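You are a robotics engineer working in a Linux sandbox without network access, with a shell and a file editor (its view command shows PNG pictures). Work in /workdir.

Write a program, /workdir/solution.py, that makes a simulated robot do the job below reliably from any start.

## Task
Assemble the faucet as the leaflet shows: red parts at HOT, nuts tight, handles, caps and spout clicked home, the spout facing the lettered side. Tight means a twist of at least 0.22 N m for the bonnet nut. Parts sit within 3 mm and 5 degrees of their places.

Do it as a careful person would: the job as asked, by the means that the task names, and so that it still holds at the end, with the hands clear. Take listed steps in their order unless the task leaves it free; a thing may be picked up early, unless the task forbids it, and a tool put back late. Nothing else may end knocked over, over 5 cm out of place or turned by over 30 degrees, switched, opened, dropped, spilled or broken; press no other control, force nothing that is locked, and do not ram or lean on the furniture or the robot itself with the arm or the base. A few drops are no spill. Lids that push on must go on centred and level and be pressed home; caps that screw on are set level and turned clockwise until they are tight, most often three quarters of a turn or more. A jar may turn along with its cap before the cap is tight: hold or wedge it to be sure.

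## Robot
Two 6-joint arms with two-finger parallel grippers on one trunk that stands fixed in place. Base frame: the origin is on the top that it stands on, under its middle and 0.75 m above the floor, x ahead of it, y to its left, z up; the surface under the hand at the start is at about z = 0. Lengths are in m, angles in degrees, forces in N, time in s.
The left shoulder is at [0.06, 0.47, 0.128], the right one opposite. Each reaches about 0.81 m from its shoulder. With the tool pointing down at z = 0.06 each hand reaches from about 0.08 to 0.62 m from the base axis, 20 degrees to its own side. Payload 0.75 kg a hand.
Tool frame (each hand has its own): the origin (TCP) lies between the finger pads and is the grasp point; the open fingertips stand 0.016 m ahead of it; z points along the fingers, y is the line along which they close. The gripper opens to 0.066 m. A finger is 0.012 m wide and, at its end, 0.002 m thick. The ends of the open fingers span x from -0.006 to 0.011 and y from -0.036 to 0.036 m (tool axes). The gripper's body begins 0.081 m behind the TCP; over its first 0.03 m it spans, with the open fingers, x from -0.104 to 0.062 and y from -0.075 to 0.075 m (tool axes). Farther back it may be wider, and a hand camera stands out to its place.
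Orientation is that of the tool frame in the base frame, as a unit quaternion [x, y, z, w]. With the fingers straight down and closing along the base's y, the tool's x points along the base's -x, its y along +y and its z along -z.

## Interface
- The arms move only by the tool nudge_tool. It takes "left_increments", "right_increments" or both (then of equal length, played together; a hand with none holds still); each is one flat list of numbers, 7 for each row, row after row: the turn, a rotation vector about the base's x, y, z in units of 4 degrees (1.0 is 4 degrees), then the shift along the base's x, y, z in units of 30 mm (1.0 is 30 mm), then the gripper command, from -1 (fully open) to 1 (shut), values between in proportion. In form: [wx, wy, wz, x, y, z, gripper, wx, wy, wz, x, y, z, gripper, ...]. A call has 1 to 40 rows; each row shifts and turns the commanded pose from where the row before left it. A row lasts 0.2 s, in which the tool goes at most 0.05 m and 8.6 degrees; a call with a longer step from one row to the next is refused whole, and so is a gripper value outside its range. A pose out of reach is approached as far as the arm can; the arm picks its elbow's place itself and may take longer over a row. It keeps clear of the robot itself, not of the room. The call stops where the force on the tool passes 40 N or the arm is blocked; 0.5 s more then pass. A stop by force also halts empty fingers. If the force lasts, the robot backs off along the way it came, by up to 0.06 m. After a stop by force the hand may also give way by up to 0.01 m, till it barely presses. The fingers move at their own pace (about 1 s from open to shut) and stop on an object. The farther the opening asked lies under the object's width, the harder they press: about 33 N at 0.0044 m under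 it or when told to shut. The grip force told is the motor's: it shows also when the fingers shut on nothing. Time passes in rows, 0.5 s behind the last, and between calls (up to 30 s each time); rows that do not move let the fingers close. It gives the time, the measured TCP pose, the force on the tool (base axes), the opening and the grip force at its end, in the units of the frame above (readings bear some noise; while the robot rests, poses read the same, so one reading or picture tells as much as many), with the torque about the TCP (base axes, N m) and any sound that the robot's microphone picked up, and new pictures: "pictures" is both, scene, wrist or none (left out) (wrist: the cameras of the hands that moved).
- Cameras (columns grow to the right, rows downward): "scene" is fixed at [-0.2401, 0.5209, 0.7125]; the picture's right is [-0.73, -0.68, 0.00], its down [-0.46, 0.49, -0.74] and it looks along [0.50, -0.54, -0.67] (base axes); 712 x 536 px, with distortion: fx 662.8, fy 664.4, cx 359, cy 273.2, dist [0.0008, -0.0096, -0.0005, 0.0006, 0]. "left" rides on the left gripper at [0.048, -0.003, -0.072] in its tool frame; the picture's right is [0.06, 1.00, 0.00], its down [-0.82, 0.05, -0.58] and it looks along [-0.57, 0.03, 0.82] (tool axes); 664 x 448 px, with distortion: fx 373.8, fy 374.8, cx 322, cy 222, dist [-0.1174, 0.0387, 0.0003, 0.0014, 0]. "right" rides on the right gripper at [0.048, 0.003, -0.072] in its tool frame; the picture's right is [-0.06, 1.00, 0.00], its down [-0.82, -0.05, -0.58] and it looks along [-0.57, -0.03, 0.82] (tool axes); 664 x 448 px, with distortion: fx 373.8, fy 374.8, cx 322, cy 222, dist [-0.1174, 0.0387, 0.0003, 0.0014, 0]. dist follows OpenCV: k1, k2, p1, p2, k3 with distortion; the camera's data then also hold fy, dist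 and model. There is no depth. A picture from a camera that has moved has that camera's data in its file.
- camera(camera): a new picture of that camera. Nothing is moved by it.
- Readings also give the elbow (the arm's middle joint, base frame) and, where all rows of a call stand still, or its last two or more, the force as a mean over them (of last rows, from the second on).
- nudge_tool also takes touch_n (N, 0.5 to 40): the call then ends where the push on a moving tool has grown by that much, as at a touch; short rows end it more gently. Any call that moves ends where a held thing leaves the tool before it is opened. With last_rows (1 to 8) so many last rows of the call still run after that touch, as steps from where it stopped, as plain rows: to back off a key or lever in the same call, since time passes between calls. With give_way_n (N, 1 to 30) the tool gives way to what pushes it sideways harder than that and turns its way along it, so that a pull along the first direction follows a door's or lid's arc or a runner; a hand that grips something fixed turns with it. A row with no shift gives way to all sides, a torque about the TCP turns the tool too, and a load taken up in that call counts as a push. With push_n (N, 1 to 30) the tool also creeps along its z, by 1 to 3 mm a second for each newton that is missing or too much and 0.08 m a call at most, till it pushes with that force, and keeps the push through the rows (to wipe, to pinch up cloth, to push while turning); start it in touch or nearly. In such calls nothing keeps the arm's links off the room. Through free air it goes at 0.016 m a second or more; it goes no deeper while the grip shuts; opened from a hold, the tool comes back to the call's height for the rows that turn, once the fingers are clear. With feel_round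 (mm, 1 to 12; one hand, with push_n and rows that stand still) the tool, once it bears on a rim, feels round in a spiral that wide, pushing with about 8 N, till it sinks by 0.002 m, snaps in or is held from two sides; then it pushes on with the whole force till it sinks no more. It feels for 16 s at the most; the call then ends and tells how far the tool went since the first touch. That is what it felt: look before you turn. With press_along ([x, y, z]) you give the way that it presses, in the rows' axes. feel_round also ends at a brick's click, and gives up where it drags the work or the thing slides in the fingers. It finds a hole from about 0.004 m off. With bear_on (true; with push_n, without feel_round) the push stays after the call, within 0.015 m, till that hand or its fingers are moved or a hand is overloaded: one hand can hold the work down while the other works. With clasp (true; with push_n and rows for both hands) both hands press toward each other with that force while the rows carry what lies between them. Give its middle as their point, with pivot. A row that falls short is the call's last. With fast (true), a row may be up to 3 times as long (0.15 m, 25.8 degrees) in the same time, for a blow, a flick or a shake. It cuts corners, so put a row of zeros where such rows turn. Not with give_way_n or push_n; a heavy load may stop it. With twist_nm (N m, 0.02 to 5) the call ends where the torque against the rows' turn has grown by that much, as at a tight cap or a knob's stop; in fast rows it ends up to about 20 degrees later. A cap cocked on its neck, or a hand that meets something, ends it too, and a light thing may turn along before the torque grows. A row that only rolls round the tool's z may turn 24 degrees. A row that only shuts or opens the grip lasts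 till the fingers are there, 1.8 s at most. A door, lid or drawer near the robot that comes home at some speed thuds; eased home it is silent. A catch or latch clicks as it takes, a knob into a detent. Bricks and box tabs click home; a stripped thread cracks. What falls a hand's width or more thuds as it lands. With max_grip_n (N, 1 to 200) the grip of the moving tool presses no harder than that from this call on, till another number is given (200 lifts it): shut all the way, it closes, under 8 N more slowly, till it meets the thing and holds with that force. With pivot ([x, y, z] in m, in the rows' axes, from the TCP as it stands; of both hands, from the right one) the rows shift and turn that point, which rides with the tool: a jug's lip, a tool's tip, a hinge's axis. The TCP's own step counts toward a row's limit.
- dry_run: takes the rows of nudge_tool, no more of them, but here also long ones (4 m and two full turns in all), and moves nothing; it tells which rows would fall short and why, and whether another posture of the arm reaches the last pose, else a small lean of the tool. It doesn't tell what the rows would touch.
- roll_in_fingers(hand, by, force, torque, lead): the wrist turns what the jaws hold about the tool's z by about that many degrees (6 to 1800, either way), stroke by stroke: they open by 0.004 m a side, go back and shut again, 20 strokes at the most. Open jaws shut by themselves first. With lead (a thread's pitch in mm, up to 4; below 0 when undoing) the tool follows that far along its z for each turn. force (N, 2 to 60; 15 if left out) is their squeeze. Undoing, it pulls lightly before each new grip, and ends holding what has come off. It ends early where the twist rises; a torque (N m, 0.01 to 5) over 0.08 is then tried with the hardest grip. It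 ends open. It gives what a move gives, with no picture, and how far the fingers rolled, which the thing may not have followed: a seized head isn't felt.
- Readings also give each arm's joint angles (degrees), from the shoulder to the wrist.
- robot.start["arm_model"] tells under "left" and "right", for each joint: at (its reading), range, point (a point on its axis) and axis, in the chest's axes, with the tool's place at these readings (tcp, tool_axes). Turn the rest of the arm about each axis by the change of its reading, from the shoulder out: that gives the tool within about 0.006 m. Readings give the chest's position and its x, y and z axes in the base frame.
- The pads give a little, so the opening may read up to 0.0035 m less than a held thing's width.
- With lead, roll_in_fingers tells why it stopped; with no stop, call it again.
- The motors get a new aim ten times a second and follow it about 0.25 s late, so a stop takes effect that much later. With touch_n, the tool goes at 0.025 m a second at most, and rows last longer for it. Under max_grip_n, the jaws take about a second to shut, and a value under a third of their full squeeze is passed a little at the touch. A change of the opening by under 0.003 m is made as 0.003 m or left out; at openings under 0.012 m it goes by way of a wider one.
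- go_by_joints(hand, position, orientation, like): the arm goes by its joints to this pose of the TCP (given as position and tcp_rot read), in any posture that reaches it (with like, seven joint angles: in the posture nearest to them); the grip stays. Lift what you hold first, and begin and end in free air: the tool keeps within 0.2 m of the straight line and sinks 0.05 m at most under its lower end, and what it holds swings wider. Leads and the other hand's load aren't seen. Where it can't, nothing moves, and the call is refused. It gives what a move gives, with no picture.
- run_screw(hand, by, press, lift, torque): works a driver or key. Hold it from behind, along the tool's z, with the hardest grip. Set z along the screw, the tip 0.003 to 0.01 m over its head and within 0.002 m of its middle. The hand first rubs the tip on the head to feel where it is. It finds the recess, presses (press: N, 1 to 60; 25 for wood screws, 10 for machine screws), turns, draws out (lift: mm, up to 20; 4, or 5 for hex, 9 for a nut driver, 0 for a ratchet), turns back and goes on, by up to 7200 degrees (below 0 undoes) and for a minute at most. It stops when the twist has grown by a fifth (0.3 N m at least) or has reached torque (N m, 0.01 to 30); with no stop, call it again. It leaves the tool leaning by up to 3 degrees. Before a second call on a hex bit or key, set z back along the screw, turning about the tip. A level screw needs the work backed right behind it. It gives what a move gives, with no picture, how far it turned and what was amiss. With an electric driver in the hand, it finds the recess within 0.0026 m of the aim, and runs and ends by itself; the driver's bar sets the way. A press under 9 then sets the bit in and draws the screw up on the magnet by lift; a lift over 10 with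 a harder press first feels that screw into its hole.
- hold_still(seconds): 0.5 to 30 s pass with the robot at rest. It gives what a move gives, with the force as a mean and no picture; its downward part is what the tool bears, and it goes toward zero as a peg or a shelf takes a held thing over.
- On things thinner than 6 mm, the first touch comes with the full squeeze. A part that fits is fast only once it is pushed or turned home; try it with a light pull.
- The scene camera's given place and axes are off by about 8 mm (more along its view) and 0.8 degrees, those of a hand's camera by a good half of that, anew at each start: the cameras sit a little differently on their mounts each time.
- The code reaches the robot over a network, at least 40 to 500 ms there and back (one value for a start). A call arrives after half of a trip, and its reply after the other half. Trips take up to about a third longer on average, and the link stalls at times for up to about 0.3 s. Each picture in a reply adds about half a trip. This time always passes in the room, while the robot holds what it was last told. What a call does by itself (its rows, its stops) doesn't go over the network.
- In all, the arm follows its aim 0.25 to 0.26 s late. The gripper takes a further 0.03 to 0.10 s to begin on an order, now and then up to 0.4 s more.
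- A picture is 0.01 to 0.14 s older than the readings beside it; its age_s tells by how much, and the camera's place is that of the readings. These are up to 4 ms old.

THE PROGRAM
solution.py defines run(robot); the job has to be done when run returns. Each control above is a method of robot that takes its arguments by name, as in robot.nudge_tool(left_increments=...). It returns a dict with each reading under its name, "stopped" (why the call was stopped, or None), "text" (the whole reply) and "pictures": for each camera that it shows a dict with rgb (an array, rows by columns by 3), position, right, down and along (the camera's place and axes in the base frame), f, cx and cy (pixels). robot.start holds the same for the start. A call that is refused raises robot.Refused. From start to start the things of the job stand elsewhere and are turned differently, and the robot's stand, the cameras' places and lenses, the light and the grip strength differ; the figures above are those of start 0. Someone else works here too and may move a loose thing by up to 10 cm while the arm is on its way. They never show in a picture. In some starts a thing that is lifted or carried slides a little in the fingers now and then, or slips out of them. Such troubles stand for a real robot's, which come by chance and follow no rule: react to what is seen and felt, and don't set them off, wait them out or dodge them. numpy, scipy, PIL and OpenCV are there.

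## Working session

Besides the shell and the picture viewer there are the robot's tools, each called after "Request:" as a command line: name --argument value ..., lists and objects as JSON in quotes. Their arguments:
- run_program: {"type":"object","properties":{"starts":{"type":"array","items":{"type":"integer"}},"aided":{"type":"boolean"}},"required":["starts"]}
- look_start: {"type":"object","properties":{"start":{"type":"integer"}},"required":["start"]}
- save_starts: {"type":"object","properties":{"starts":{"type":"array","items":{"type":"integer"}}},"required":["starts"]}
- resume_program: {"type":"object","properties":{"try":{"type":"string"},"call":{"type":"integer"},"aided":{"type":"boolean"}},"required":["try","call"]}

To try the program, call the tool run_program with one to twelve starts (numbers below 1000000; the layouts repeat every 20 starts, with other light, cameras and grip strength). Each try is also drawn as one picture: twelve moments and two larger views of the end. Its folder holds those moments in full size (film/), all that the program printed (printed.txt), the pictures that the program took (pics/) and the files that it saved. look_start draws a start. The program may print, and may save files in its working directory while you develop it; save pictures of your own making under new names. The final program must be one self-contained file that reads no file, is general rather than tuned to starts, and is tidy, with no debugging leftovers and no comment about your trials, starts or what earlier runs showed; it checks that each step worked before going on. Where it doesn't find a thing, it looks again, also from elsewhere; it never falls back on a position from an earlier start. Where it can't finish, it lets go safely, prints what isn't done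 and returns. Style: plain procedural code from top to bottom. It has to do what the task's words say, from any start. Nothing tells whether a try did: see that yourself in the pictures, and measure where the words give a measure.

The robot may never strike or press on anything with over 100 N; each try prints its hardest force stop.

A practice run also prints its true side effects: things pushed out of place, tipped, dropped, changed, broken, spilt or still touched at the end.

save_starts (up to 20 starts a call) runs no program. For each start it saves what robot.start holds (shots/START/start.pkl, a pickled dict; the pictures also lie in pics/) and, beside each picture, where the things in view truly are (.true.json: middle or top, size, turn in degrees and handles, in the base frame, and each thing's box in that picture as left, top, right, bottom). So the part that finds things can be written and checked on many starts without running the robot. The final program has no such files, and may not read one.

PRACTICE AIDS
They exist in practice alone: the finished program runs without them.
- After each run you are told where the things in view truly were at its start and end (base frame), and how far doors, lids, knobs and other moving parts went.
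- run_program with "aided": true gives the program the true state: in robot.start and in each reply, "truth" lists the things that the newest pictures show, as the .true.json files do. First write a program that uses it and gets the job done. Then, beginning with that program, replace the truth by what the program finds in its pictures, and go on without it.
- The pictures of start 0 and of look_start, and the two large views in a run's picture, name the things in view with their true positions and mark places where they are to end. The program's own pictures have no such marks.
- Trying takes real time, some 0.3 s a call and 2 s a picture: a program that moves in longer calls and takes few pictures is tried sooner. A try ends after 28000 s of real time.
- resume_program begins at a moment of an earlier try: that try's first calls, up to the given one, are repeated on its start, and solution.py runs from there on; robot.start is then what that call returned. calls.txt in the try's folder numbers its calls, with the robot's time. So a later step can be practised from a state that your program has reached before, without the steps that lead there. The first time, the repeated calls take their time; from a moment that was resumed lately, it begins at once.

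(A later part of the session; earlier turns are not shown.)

Request:
run_program --starts '[22,24,26,27,28,29,30,31,34,35,36,38]' --aided true

```text
start 22: the program ran to its end; ended at 1775 s after 1053 calls; force stops 0; side effects: none; picture: runs/026_start22/film.png
truly, at the start (base frame, m): faucet body middle [0.31, -0.07, 0.04], turned -90.0 degrees; hot valve middle [0.425, 0.242, 0.035], turned -157.0 degrees; bell cover middle [0.221, 0.191, 0.026], turned -163.0 degrees; cold valve middle [0.362, 0.225, 0.035], turned 146.0 degrees; bell cover middle [0.256, 0.281, 0.026], turned 7.0 degrees; spout sleeve middle [0.221, -0.33, 0.017], turned 49.0 degrees; bonnet nut middle [0.355, 0.128, 0.016], turned -19.0 degrees; cross handle middle [0.351, -0.303, 0.021], turned 174.0 degrees; hot index cap middle [0.277, -0.334, 0.015], turned -92.0 degrees; bonnet nut middle [0.328, 0.297, 0.016], turned 18.0 degrees; cross handle middle [0.362, -0.438, 0.021], turned -45.0 degrees; gooseneck spout middle [0.452, -0.331, 0.104], turned -2.0 degrees; faucet valve board middle [0.344, 0.229, 0.004], turned -83.0 degrees; faucet leaflet middle [0.617, -0.045, 0.133], turned -91.0 degrees; faucet trim board middle [0.362, -0.352, 0.015], turned -92.0 degrees
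truly, at the end (base frame, m): faucet body middle [0.304, -0.07, 0.04], turned -86.0 degrees; bell cover middle [0.298, 0.031, 0.074], turned -129.0 degrees; bell cover middle [0.312, -0.171, 0.074], turned -98.0 degrees; spout sleeve middle [0.304, -0.07, 0.068], turned 17.0 degrees; cross handle middle [0.296, 0.031, 0.109], turned -176.0 degrees; cross handle middle [0.312, -0.172, 0.109], turned -86.0 degrees; cold index cap middle [0.312, -0.172, 0.125], turned -55.0 degrees; gooseneck spout middle [0.258, -0.074, 0.155], turned -86.0 degrees; faucet trim board middle [0.362, -0.352, 0.015], turned -92.0 degrees; faucet valve board middle [0.344, 0.229, 0.004], turned -83.0 degrees; checked towel middle [0.641, 0.404, 0.019], its own corners [[0.602, 0.506, 0.001], [0.548, 0.411, 0.001], [0.719, 0.351, 0.01], [0.722, 0.385, 0.001]], 22% lying open

start 24: the program ran to its end; ended at 2776 s after 1523 calls; force stops 1, the hardest at 42 N; side effects: fc index hot on the floor; picture: runs/026_start24/film.png
truly, at the start (base frame, m): faucet body middle [0.324, -0.067, 0.04], turned -84.0 degrees; hot valve middle [0.365, 0.147, 0.035], turned 60.0 degrees; bell cover middle [0.43, 0.15, 0.026], turned -90.0 degrees; cold valve middle [0.466, 0.209, 0.035], turned -62.0 degrees; bell cover middle [0.408, 0.22, 0.026], turned -166.0 degrees; spout sleeve middle [0.219, -0.385, 0.018], turned 110.0 degrees; bonnet nut middle [0.312, 0.228, 0.016], turned 49.0 degrees; cross handle middle [0.311, -0.302, 0.021], turned -12.0 degrees; hot index cap middle [0.273, -0.382, 0.015], turned -83.0 degrees; bonnet nut middle [0.297, 0.32, 0.016], turned -74.0 degrees; cross handle middle [0.382, -0.387, 0.021], turned 79.0 degrees; cold index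 cap middle [0.213, -0.327, 0.011], turned -101.0 degrees; gooseneck spout middle [0.446, -0.352, 0.104], turned 7.0 degrees; faucet valve board middle [0.345, 0.22, 0.004], turned -90.0 degrees; faucet leaflet middle [0.615, -0.07, 0.133], turned -90.0 degrees; faucet trim board middle [0.36, -0.387, 0.015], turned -83.0 degrees
truly, at the end (base frame, m): faucet body middle [0.309, -0.066, 0.04], turned -78.0 degrees; hot valve middle [0.288, 0.034, 0.083], turned 56.0 degrees; bell cover middle [0.329, -0.165, 0.074], turned -87.0 degrees; cold valve middle [0.329, -0.165, 0.083], turned 167.0 degrees; bell cover middle [0.289, 0.034, 0.074], turned 151.0 degrees; spout sleeve middle [0.309, -0.065, 0.068], turned 39.0 degrees; cross handle middle [0.288, 0.034, 0.109], turned -79.0 degrees; cross handle middle [0.329, -0.165, 0.109], turned -167.0 degrees; cold index cap middle [0.213, -0.327, 0.011], turned -101.0 degrees; gooseneck spout middle [0.446, -0.352, 0.104], turned 7.0 degrees; faucet trim board middle [0.36, -0.387, 0.015], turned -83.0 degrees; faucet valve board middle [0.345, 0.22, 0.004], turned -90.0 degrees; checked towel middle [0.641, 0.404, 0.019], its own corners [[0.602, 0.506, 0.001], [0.549, 0.411, 0.001], [0.719, 0.351, 0.01], [0.722, 0.385, 0.001]], 22% lying open; faucet leaflet middle [0.615, -0.07, 0.133], turned -90.0 degrees
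Stopped, because no cap is found within reach. Not done: cap (hot), cap (cold), spout (middle).

start 26: the program ran to its end; ended at 2939 s after 1667 calls; force stops 0; side effects: none; picture: runs/026_start26/film.png
truly, at the start (base frame, m): faucet body middle [0.321, 0.036, 0.04], turned -89.0 degrees; hot valve middle [0.329, 0.414, 0.035], turned 99.0 degrees; bell cover middle [0.439, 0.446, 0.026], turned -114.0 degrees; cold valve middle [0.416, 0.331, 0.035], turned -164.0 degrees; bell cover middle [0.245, 0.389, 0.026], turned -49.0 degrees; spout sleeve middle [0.289, -0.39, 0.02], turned 112.0 degrees; bonnet nut middle [0.309, 0.236, 0.016], turned 91.0 degrees; cross handle middle [0.356, -0.216, 0.021], turned -93.0 degrees; hot index cap middle [0.196, -0.225, 0.007], turned -20.0 degrees; bonnet nut middle [0.333, 0.291, 0.016], turned 83.0 degrees; cross handle middle [0.352, -0.311, 0.021], turned -93.0 degrees; cold index cap middle [0.284, -0.206, 0.015], turned 131.0 degrees; gooseneck spout middle [0.444, -0.266, 0.104], turned -3.0 degrees; faucet valve board middle [0.344, 0.33, 0.004], turned -88.0 degrees; faucet trim board middle [0.353, -0.286, 0.015], turned -93.0 degrees; faucet leaflet middle [0.601, 0.031, 0.133], turned -90.0 degrees
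truly, at the end (base frame, m): faucet body middle [0.311, 0.025, 0.04], turned -94.0 degrees; bell cover middle [0.305, -0.076, 0.074], turned 107.0 degrees; bell cover middle [0.318, 0.126, 0.074], turned -117.0 degrees; spout sleeve middle [0.312, 0.025, 0.068], turned -159.0 degrees; cross handle middle [0.318, 0.126, 0.109], turned 87.0 degrees; hot index cap middle [0.318, 0.126, 0.125], turned 131.0 degrees; cold index cap middle [0.304, -0.077, 0.125], turned -154.0 degrees; gooseneck spout middle [0.265, 0.029, 0.155], turned -96.0 degrees; faucet trim board middle [0.353, -0.286, 0.015], turned -93.0 degrees; faucet valve board middle [0.344, 0.33, 0.004], turned -88.0 degrees

start 27: the program ran to its end; ended at 1785 s after 1123 calls; force stops 1, the hardest at 41 N; side effects: none; picture: runs/026_start27/film.png
truly, at the start (base frame, m): faucet body middle [0.31, 0.03, 0.04], turned -90.0 degrees; hot valve middle [0.254, 0.346, 0.035], turned 33.0 degrees; bell cover middle [0.432, 0.217, 0.026], turned -159.0 degrees; cold valve middle [0.406, 0.287, 0.035], turned -41.0 degrees; bell cover middle [0.339, 0.432, 0.026], turned -82.0 degrees; spout sleeve middle [0.205, -0.375, 0.018], turned 77.0 degrees; bonnet nut middle [0.352, 0.292, 0.016], turned 126.0 degrees; cross handle middle [0.33, -0.19, 0.021], turned 77.0 degrees; hot index cap middle [0.269, -0.232, 0.015], turned 101.0 degrees; bonnet nut middle [0.354, 0.359, 0.016], turned -113.0 degrees; cross handle middle [0.338, -0.292, 0.021], turned -90.0 degrees; cold index cap middle [0.209, -0.161, 0.015], turned 90.0 degrees; gooseneck spout middle [0.427, -0.242, 0.104], turned 0.0 degrees; faucet valve board middle [0.334, 0.341, 0.004], turned -104.0 degrees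; faucet leaflet middle [0.616, 0.129, 0.133], turned -92.0 degrees; faucet trim board middle [0.338, -0.267, 0.015], turned -90.0 degrees
truly, at the end (base frame, m): faucet body middle [0.306, 0.024, 0.04], turned -90.0 degrees; bell cover middle [0.307, -0.077, 0.074], turned 161.0 degrees; bell cover middle [0.306, 0.125, 0.074], turned -158.0 degrees; spout sleeve middle [0.306, 0.024, 0.068], turned 78.0 degrees; cross handle middle [0.306, 0.125, 0.109], turned -179.0 degrees; hot index cap middle [0.306, 0.125, 0.125], turned -94.0 degrees; cross handle middle [0.306, -0.078, 0.109], turned 0.0 degrees; cold index cap middle [0.306, -0.078, 0.125], turned 43.0 degrees; gooseneck spout middle [0.26, 0.022, 0.155], turned -87.0 degrees; faucet valve board middle [0.334, 0.341, 0.004], turned -104.0 degrees; faucet trim board middle [0.337, -0.267, 0.015], turned -90.0 degrees; faucet leaflet middle [0.616, 0.129, 0.133], turned -92.0 degrees; salt mill middle [0.69, -0.5, 0.09], turned -90.0 degrees

start 28: the program ran to its end; ended at 1496 s after 741 calls; force stops 0; side effects: none; picture: runs/026_start28/film.png
truly, at the start (base frame, m): faucet body middle [0.31, -0.07, 0.04], turned -90.0 degrees; hot valve middle [0.328, 0.277, 0.035], turned -10.0 degrees; bell cover middle [0.267, 0.263, 0.026], turned 41.0 degrees; cold valve middle [0.415, 0.298, 0.035], turned -112.0 degrees; bell cover middle [0.245, 0.177, 0.026], turned 87.0 degrees; spout sleeve middle [0.23, -0.483, 0.017], turned -177.0 degrees; bonnet nut middle [0.365, 0.129, 0.016], turned 107.0 degrees; cross handle middle [0.3, -0.275, 0.021], turned 148.0 degrees; hot index cap middle [0.275, -0.389, 0.015], turned 95.0 degrees; bonnet nut middle [0.356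, 0.201, 0.016], turned 25.0 degrees; cross handle middle [0.366, -0.479, 0.021], turned 12.0 degrees; cold index cap middle [0.232, -0.302, 0.012], turned 83.0 degrees; gooseneck spout middle [0.456, -0.352, 0.104], turned -3.0 degrees; faucet valve board middle [0.345, 0.22, 0.004], turned -90.0 degrees; faucet leaflet middle [0.614, -0.122, 0.133], turned -90.0 degrees; faucet trim board middle [0.365, -0.372, 0.015], turned -93.0 degrees
truly, at the end (base frame, m): faucet body middle [0.313, -0.071, 0.04], turned -88.0 degrees; hot valve middle [0.309, 0.03, 0.083], turned 23.0 degrees; bell cover middle [0.267, 0.263, 0.026], turned 41.0 degrees; cold valve middle [0.317, -0.173, 0.083], turned 133.0 degrees; bell cover middle [0.245, 0.177, 0.026], turned 87.0 degrees; spout sleeve middle [0.133, -0.117, 0.021], turned 32.0 degrees; bonnet nut middle [0.309, 0.03, 0.073], turned -167.0 degrees; cross handle middle [0.3, -0.275, 0.021], turned 148.0 degrees; hot index cap middle [0.275, -0.389, 0.015], turned 95.0 degrees; bonnet nut middle [0.317, -0.173, 0.073], turned -159.0 degrees; cross handle middle [0.366, -0.479, 0.021], turned 12.0 degrees; cold index cap middle [0.232, -0.302, 0.012], turned 83.0 degrees; gooseneck spout middle [0.456, -0.352, 0.104], turned -3.0 degrees; faucet trim board middle [0.365, -0.372, 0.015], turned -93.0 degrees; faucet valve board middle [0.345, 0.22, 0.004], turned -90.0 degrees; faucet leaflet middle [0.614, -0.122, 0.133], turned -90.0 degrees
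Stopped, because the sleeve is not where it was. Not done: sleeve (middle), bell (hot), bell (cold), handle (hot), handle (cold), cap (hot), cap (cold), spout (middle).

start 29: the program ran to its end; ended at 2155 s after 1174 calls; force stops 0; side effects: none; picture: runs/026_start29/film.png
truly, at the start (base frame, m): faucet body middle [0.31, -0.07, 0.04], turned -90.0 degrees; hot valve middle [0.37, 0.246, 0.035], turned -177.0 degrees; bell cover middle [0.455, 0.123, 0.026], turned 77.0 degrees; cold valve middle [0.392, 0.178, 0.035], turned 152.0 degrees; bell cover middle [0.206, 0.276, 0.024], turned 98.0 degrees; spout sleeve middle [0.272, -0.459, 0.02], turned -45.0 degrees; bonnet nut middle [0.304, 0.179, 0.016], turned 173.0 degrees; cross handle middle [0.297, -0.275, 0.021], turned -42.0 degrees; hot index cap middle [0.259, -0.343, 0.015], turned -94.0 degrees; bonnet nut middle [0.358, 0.335, 0.016], turned -144.0 degrees; cross handle middle [0.354, -0.443, 0.021], turned 155.0 degrees; gooseneck spout middle [0.434, -0.347, 0.104], turned -4.0 degrees; faucet valve board middle [0.345, 0.22, 0.004], turned -90.0 degrees; faucet leaflet middle [0.612, -0.103, 0.133], turned -87.0 degrees; faucet trim board middle [0.343, -0.365, 0.015], turned -94.0 degrees
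truly, at the end (base frame, m): faucet body middle [0.3, -0.08, 0.04], turned -86.0 degrees; bell cover middle [0.307, -0.181, 0.074], turned -36.0 degrees; bell cover middle [0.294, 0.022, 0.074], turned 171.0 degrees; spout sleeve middle [0.3, -0.079, 0.068], turned 42.0 degrees; cross handle middle [0.294, 0.022, 0.109], turned 3.0 degrees; hot index cap middle [0.294, 0.022, 0.125], turned -13.0 degrees; cross handle middle [0.306, -0.181, 0.109], turned 3.0 degrees; cold index cap middle [0.306, -0.181, 0.125], turned 137.0 degrees; gooseneck spout middle [0.254, -0.084, 0.155], turned -85.0 degrees; faucet trim board middle [0.343, -0.365, 0.015], turned -94.0 degrees; faucet valve board middle [0.345, 0.22, 0.004], turned -90.0 degrees; faucet leaflet middle [0.612, -0.103, 0.133], turned -87.0 degrees; checked towel middle [0.641, 0.404, 0.019], its own corners [[0.602, 0.506, 0.001], [0.549, 0.411, 0.001], [0.719, 0.351, 0.01], [0.722, 0.385, 0.001]], 22% lying open

start 30: the program ran to its end; ended at 2936 s after 1522 calls; force stops 1, the hardest at 41 N; side effects: none; picture: runs/026_start30/film.png
truly, at the start (base frame, m): faucet body middle [0.31, -0.07, 0.04], turned -90.0 degrees; hot valve middle [0.389, 0.213, 0.035], turned -128.0 degrees; bell cover middle [0.29, 0.121, 0.026], turned -79.0 degrees; cold valve middle [0.52, 0.193, 0.01], turned 94.0 degrees; bell cover middle [0.394, 0.301, 0.026], turned 49.0 degrees; spout sleeve middle [0.243, -0.452, 0.02], turned -140.0 degrees; bonnet nut middle [0.355, 0.109, 0.016], turned 76.0 degrees; cross handle middle [0.373, -0.283, 0.021], turned -5.0 degrees; hot index cap middle [0.269, -0.379, 0.015], turned -88.0 degrees; bonnet nut middle [0.29, 0.212, 0.016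], turned 105.0 degrees; cross handle middle [0.348, -0.472, 0.021], turned 7.0 degrees; gooseneck spout middle [0.439, -0.328, 0.104], turned 2.0 degrees; faucet valve board middle [0.342, 0.208, 0.004], turned -89.0 degrees; faucet leaflet middle [0.602, -0.162, 0.133], turned -89.0 degrees; faucet trim board middle [0.35, -0.356, 0.015], turned -88.0 degrees
truly, at the end (base frame, m): faucet body middle [0.305, -0.072, 0.04], turned -87.0 degrees; bell cover middle [0.311, -0.172, 0.074], turned -114.0 degrees; bell cover middle [0.301, 0.03, 0.074], turned -6.0 degrees; spout sleeve middle [0.305, -0.071, 0.068], turned -29.0 degrees; cross handle middle [0.311, -0.173, 0.109], turned -87.0 degrees; hot index cap middle [0.434, 0.37, 0.007], turned -135.0 degrees; cross handle middle [0.3, 0.03, 0.109], turned 92.0 degrees; cold index cap middle [0.222, -0.281, 0.015], turned 28.0 degrees; gooseneck spout middle [0.439, -0.328, 0.104], turned 2.0 degrees; faucet trim board middle [0.35, -0.356, 0.015], turned -88.0 degrees; faucet valve board middle [0.349, 0.203, 0.004], turned -90.0 degrees; faucet leaflet middle [0.602, -0.162, 0.133], turned -89.0 degrees; checked towel middle [0.641, 0.404, 0.019], its own corners [[0.602, 0.506, 0.001], [0.549, 0.411, 0.001], [0.719, 0.351, 0.01], [0.722, 0.385, 0.001]], 22% lying open
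Stopped, because the red cap does not go onto its place. Not done: cap (hot), cap (cold), spout (middle).

start 31: the program ran to its end; ended at 1506 s after 693 calls; force stops 0; side effects: none; picture: runs/026_start31/film.png
truly, at the start (base frame, m): faucet body middle [0.31, -0.12, 0.04], turned -90.0 degrees; hot valve middle [0.338, 0.035, 0.028], turned -156.0 degrees; bell cover middle [0.408, 0.073, 0.026], turned 83.0 degrees; cold valve middle [0.238, 0.243, 0.035], turned 144.0 degrees; bell cover middle [0.239, 0.074, 0.026], turned -145.0 degrees; spout sleeve middle [0.205, -0.528, 0.017], turned 176.0 degrees; bonnet nut middle [0.313, 0.105, 0.016], turned -8.0 degrees; cross handle middle [0.366, -0.36, 0.021], turned 89.0 degrees; hot index cap middle [0.3, -0.416, 0.015], turned 179.0 degrees; bonnet nut middle [0.342, 0.244, 0.016], turned 153.0 degrees; cross handle middle [0.358, -0.483, 0.021], turned -77.0 degrees; cold index cap middle [0.225, -0.335, 0.015], turned 135.0 degrees; gooseneck spout middle [0.435, -0.385, 0.104], turned 0.0 degrees; faucet valve board middle [0.338, 0.174, 0.004], turned -87.0 degrees; faucet leaflet middle [0.614, -0.048, 0.133], turned -91.0 degrees; faucet trim board middle [0.345, -0.41, 0.015], turned -90.0 degrees
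truly, at the end (base frame, m): faucet body middle [0.308, -0.122, 0.04], turned -89.0 degrees; hot valve middle [0.306, -0.021, 0.083], turned -68.0 degrees; bell cover middle [0.408, 0.073, 0.026], turned 83.0 degrees; cold valve middle [0.309, -0.224, 0.083], turned 10.0 degrees; bell cover middle [0.239, 0.074, 0.026], turned -145.0 degrees; spout sleeve middle [0.153, -0.185, 0.021], turned 149.0 degrees; bonnet nut middle [0.306, -0.021, 0.073], turned -51.0 degrees; cross handle middle [0.366, -0.36, 0.021], turned 89.0 degrees; hot index cap middle [0.3, -0.416, 0.015], turned 179.0 degrees; bonnet nut middle [0.309, -0.224, 0.073], turned 118.0 degrees; cross handle middle [0.358, -0.483, 0.021], turned -77.0 degrees; cold index cap middle [0.225, -0.335, 0.015], turned 135.0 degrees; gooseneck spout middle [0.435, -0.385, 0.104], turned 0.0 degrees; faucet trim board middle [0.345, -0.41, 0.015], turned -90.0 degrees; faucet valve board middle [0.338, 0.174, 0.004], turned -87.0 degrees; checked towel middle [0.641, 0.354, 0.019], its own corners [[0.602, 0.456, 0.001], [0.548, 0.361, 0.001], [0.719, 0.301, 0.01], [0.722, 0.335, 0.001]], 22% lying open
Stopped, because the sleeve is not where it was. Not done: sleeve (middle), bell (hot), bell (cold), handle (hot), handle (cold), cap (hot), cap (cold), spout (middle).

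start 34: the program ran to its end; ended at 2500 s after 1275 calls; force stops 1, the hardest at 41 N; side effects: none; picture: runs/026_start34/film.png
truly, at the start (base frame, m): faucet body middle [0.31, -0.07, 0.04], turned -90.0 degrees; hot valve middle [0.243, 0.106, 0.035], turned 34.0 degrees; bell cover middle [0.466, 0.263, 0.026], turned 61.0 degrees; cold valve middle [0.296, 0.085, 0.029], turned -37.0 degrees; bell cover middle [0.229, 0.248, 0.026], turned 177.0 degrees; spout sleeve middle [0.368, -0.487, 0.02], turned 57.0 degrees; bonnet nut middle [0.312, 0.169, 0.016], turned -58.0 degrees; cross handle middle [0.367, -0.299, 0.021], turned 3.0 degrees; hot index cap middle [0.231, -0.36, 0.015], turned -15.0 degrees; bonnet nut middle [0.343, 0.302, 0.016], turned -48.0 degrees; cross handle middle [0.377, -0.411, 0.021], turned 2.0 degrees; cold index cap middle [0.281, -0.313, 0.015], turned -137.0 degrees; gooseneck spout middle [0.446, -0.344, 0.104], turned 0.0 degrees; faucet valve board middle [0.34, 0.224, 0.004], turned -88.0 degrees; faucet trim board middle [0.356, -0.368, 0.015], turned -90.0 degrees; faucet leaflet middle [0.619, -0.059, 0.133], turned -92.0 degrees
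truly, at the end (base frame, m): faucet body middle [0.301, -0.081, 0.04], turned -85.0 degrees; bell cover middle [0.294, 0.02, 0.074], turned 32.0 degrees; bell cover middle [0.31, -0.182, 0.074], turned -119.0 degrees; spout sleeve middle [0.302, -0.081, 0.068], turned 116.0 degrees; cross handle middle [0.293, 0.02, 0.109], turned 95.0 degrees; hot index cap middle [0.575, 0.381, 0.011], turned -106.0 degrees; cross handle middle [0.309, -0.182, 0.109], turned -88.0 degrees; cold index cap middle [0.281, -0.313, 0.015], turned -137.0 degrees; gooseneck spout middle [0.445, -0.344, 0.104], turned 0.0 degrees; faucet trim board middle [0.356, -0.368, 0.015], turned -90.0 degrees; faucet valve board middle [0.34, 0.224, 0.004], turned -88.0 degrees; checked towel middle [0.641, 0.404, 0.019], its own corners [[0.602, 0.506, 0.001], [0.548, 0.411, 0.002], [0.719, 0.351, 0.01], [0.722, 0.385, 0.001]], 22% lying open
Stopped, because no cap is found within reach. Not done: cap (hot), cap (cold), spout (middle).

start 35: the program ran to its end; ended at 2446 s after 1450 calls; force stops 0; side effects: none; picture: runs/026_start35/film.png
truly, at the start (base frame, m): faucet body middle [0.26, -0.12, 0.04], turned -90.0 degrees; hot valve middle [0.396, 0.111, 0.035], turned -101.0 degrees; bell cover middle [0.238, 0.271, 0.026], turned -172.0 degrees; cold valve middle [0.261, 0.033, 0.029], turned -126.0 degrees; bell cover middle [0.436, 0.223, 0.023], turned -56.0 degrees; spout sleeve middle [0.252, -0.523, 0.02], turned -81.0 degrees; bonnet nut middle [0.346, 0.103, 0.016], turned -18.0 degrees; cross handle middle [0.306, -0.331, 0.021], turned 65.0 degrees; hot index cap middle [0.176, -0.396, 0.015], turned 168.0 degrees; bonnet nut middle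 [0.346, 0.188, 0.016], turned 150.0 degrees; cross handle middle [0.278, -0.426, 0.021], turned -140.0 degrees; cold index cap middle [0.212, -0.311, 0.015], turned 3.0 degrees; gooseneck spout middle [0.392, -0.406, 0.104], turned -3.0 degrees; faucet valve board middle [0.295, 0.17, 0.004], turned -90.0 degrees; faucet leaflet middle [0.582, -0.169, 0.133], turned -90.0 degrees; faucet trim board middle [0.301, -0.425, 0.015], turned -93.0 degrees
truly, at the end (base frame, m): faucet body middle [0.259, -0.115, 0.04], turned -90.0 degrees; bell cover middle [0.259, -0.217, 0.074], turned -159.0 degrees; cold valve middle [0.259, -0.216, 0.083], turned -102.0 degrees; bell cover middle [0.26, -0.014, 0.074], turned -116.0 degrees; spout sleeve middle [0.259, -0.115, 0.068], turned 24.0 degrees; cross handle middle [0.259, -0.216, 0.109], turned 89.0 degrees; hot index cap middle [0.26, -0.013, 0.125], turned 114.0 degrees; cross handle middle [0.26, -0.013, 0.109], turned -91.0 degrees; cold index cap middle [0.259, -0.216, 0.125], turned -18.0 degrees; gooseneck spout middle [0.487, -0.449, 0.013], turned 143.0 degrees; faucet trim board middle [0.3, -0.424, 0.015], turned -93.0 degrees; faucet valve board middle [0.295, 0.17, 0.004], turned -90.0 degrees; faucet leaflet middle [0.587, -0.161, 0.133], turned -89.0 degrees; checked towel middle [0.591, 0.354, 0.019], its own corners [[0.552, 0.456, 0.001], [0.499, 0.361, 0.001], [0.669, 0.301, 0.01], [0.672, 0.335, 0.001]], 22% lying open
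  return _methods._mean(a, axis=axis, dtype=dtype,
  ret = ret.dtype.type(ret / rcount)
Stopped, because no spout is found within reach. Not done: spout (middle).

start 36: the program ran to its end; ended at 2614 s after 1314 calls; force stops 0; side effects: none; picture: runs/026_start36/film.png
truly, at the start (base frame, m): faucet body middle [0.282, -0.108, 0.04], turned -93.0 degrees; hot valve middle [0.319, 0.134, 0.035], turned 106.0 degrees; bell cover middle [0.421, 0.046, 0.022], turned -81.0 degrees; cold valve middle [0.272, 0.203, 0.035], turned 97.0 degrees; bell cover middle [0.342, 0.259, 0.026], turned -132.0 degrees; spout sleeve middle [0.149, -0.322, 0.017], turned -178.0 degrees; bonnet nut middle [0.315, 0.078, 0.016], turned -128.0 degrees; cross handle middle [0.277, -0.346, 0.021], turned -133.0 degrees; hot index cap middle [0.214, -0.383, 0.015], turned 164.0 degrees; bonnet nut middle [0.248, 0.255, 0.016], turned 84.0 degrees; cross handle middle [0.249, -0.506, 0.021], turned 112.0 degrees; cold index cap middle [0.203, -0.324, 0.015], turned -136.0 degrees; gooseneck spout middle [0.387, -0.387, 0.104], turned 4.0 degrees; faucet valve board middle [0.295, 0.17, 0.004], turned -90.0 degrees; faucet leaflet middle [0.571, -0.083, 0.133], turned -89.0 degrees; faucet trim board middle [0.299, -0.418, 0.015], turned -86.0 degrees
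truly, at the end (base frame, m): faucet body middle [0.275, -0.117, 0.04], turned -90.0 degrees; bell cover middle [0.276, -0.015, 0.074], turned -41.0 degrees; bell cover middle [0.275, -0.218, 0.074], turned -128.0 degrees; spout sleeve middle [0.276, -0.117, 0.068], turned -68.0 degrees; cross handle middle [0.276, -0.015, 0.109], turned -92.0 degrees; hot index cap middle [0.276, -0.015, 0.125], turned -61.0 degrees; cross handle middle [0.274, -0.218, 0.109], turned -178.0 degrees; cold index cap middle [0.274, -0.218, 0.125], turned -135.0 degrees; gooseneck spout middle [0.399, -0.439, 0.02], turned -176.0 degrees; faucet trim board middle [0.299, -0.418, 0.015], turned -86.0 degrees; faucet valve board middle [0.295, 0.17, 0.004], turned -90.0 degrees; checked towel middle [0.591, 0.354, 0.019], its own corners [[0.552, 0.456, 0.001], [0.499, 0.361, 0.001], [0.668, 0.3, 0.01], [0.672, 0.335, 0.001]], 22% lying open; faucet leaflet middle [0.571, -0.083, 0.133], turned -89.0 degrees
  return _methods._mean(a, axis=axis, dtype=dtype,
  ret = ret.dtype.type(ret / rcount)
Stopped, because no spout is found within reach. Not done: spout (middle).

start 38: the program ran to its end; ended at 2494 s after 1555 calls; force stops 0; side effects: none; picture: runs/026_start38/film.png
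truly, at the start (base frame, m): faucet body middle [0.31, -0.07, 0.04], turned -90.0 degrees; hot valve middle [0.255, 0.283, 0.035], turned -171.0 degrees; bell cover middle [0.261, 0.178, 0.026], turned 162.0 degrees; cold valve middle [0.338, 0.225, 0.035], turned 84.0 degrees; bell cover middle [0.318, 0.294, 0.026], turned 3.0 degrees; spout sleeve middle [0.251, -0.443, 0.02], turned -54.0 degrees; bonnet nut middle [0.376, 0.148, 0.016], turned -31.0 degrees; cross handle middle [0.332, -0.314, 0.021], turned -89.0 degrees; hot index cap middle [0.256, -0.341, 0.015], turned -92.0 degrees; bonnet nut middle [0.387, 0.319, 0.016], turned -126.0 degrees; cross handle middle [0.328, -0.472, 0.021], turned 67.0 degrees; cold index cap middle [0.205, -0.285, 0.011], turned -27.0 degrees; gooseneck spout middle [0.431, -0.337, 0.104], turned -2.0 degrees; faucet valve board middle [0.357, 0.224, 0.004], turned -85.0 degrees; faucet leaflet middle [0.615, -0.07, 0.133], turned -90.0 degrees; faucet trim board middle [0.34, -0.359, 0.015], turned -92.0 degrees
truly, at the end (base frame, m): faucet body middle [0.296, -0.082, 0.04], turned -94.0 degrees; bell cover middle [0.303, 0.019, 0.074], turned 111.0 degrees; cold valve middle [0.289, -0.184, 0.083], turned -4.0 degrees; bell cover middle [0.29, -0.183, 0.074], turned -167.0 degrees; spout sleeve middle [0.296, -0.082, 0.068], turned 52.0 degrees; cross handle middle [0.289, -0.184, 0.109], turned -95.0 degrees; hot index cap middle [0.303, 0.019, 0.125], turned 41.0 degrees; cross handle middle [0.303, 0.019, 0.109], turned 174.0 degrees; cold index cap middle [0.289, -0.184, 0.125], turned -21.0 degrees; gooseneck spout middle [0.25, -0.08, 0.155], turned -93.0 degrees; faucet trim board middle [0.339, -0.359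, 0.015], turned -91.0 degrees; faucet valve board middle [0.357, 0.224, 0.004], turned -85.0 degrees; checked towel middle [0.641, 0.404, 0.019], its own corners [[0.602, 0.506, 0.001], [0.548, 0.411, 0.001], [0.719, 0.351, 0.01], [0.722, 0.385, 0.001]], 22% lying open; faucet leaflet middle [0.615, -0.07, 0.133], turned -90.0 degrees
```

```bash
cd /workdir && ls && cat sum.sh seg.sh && wc -l src/*.py && ls runs 2>/dev/null | tail -20
```

```text
__pycache__
bak
bodyfit.py
build.sh
bundle.py
dev.py
devrun.py
fit1.py
fit2.py
fit3.py
fit4.py
fitshape.py
kin.py
last.sh
offline.py
pics
prog.py
runs
seg.sh
shots
solution.py
solution_dev.py
src
start0
stiff.py
sum.sh
tmp
tools_mosaic.py
vis.py
#!/bin/bash
# summary of a batch: ./sum.sh 025 [pattern]
for d in runs/$1_*; do echo "== $d"; grep -E "${2:-TROUBLE|RESULT|STUCK|LOOSE|END|Traceback|Error|missing|>>}" $d/dev.txt | grep -v "changed by as much\|rose to the torque\|None snap" | sed 's/  */ /g; s/\[ /[/g' | cut -c1-${3:-170}; done
#!/bin/bash
# ./seg.sh run from to
awk -v a=$2 -v b=$3 '{n=substr($1,2)+0; if(n>=a && n<=b) print}' runs/$1/dev.txt | sed 's/  */ /g; s/\[ /[/g; s/ t[0-9]*\]//' | cut -c1-${4:-175}
   90 src/10_geom.py
  249 src/20_arm.py
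  141 src/30_see.py
  178 src/40_body.py
  129 src/45_parts.py
  176 src/50_paths.py
   38 src/55_calib.py
  224 src/60_find.py
  167 src/65_plan.py
  170 src/70_grasp.py
  227 src/75_mount.py
  181 src/90_main.py
 1970 total
023_start0
023_start1
024_start0
025_start0
025_start1
025_start19
025_start3
025_start5
026_start22
026_start24
026_start26
026_start27
026_start28
026_start29
026_start30
026_start31
026_start34
026_start35
026_start36
026_start38
```

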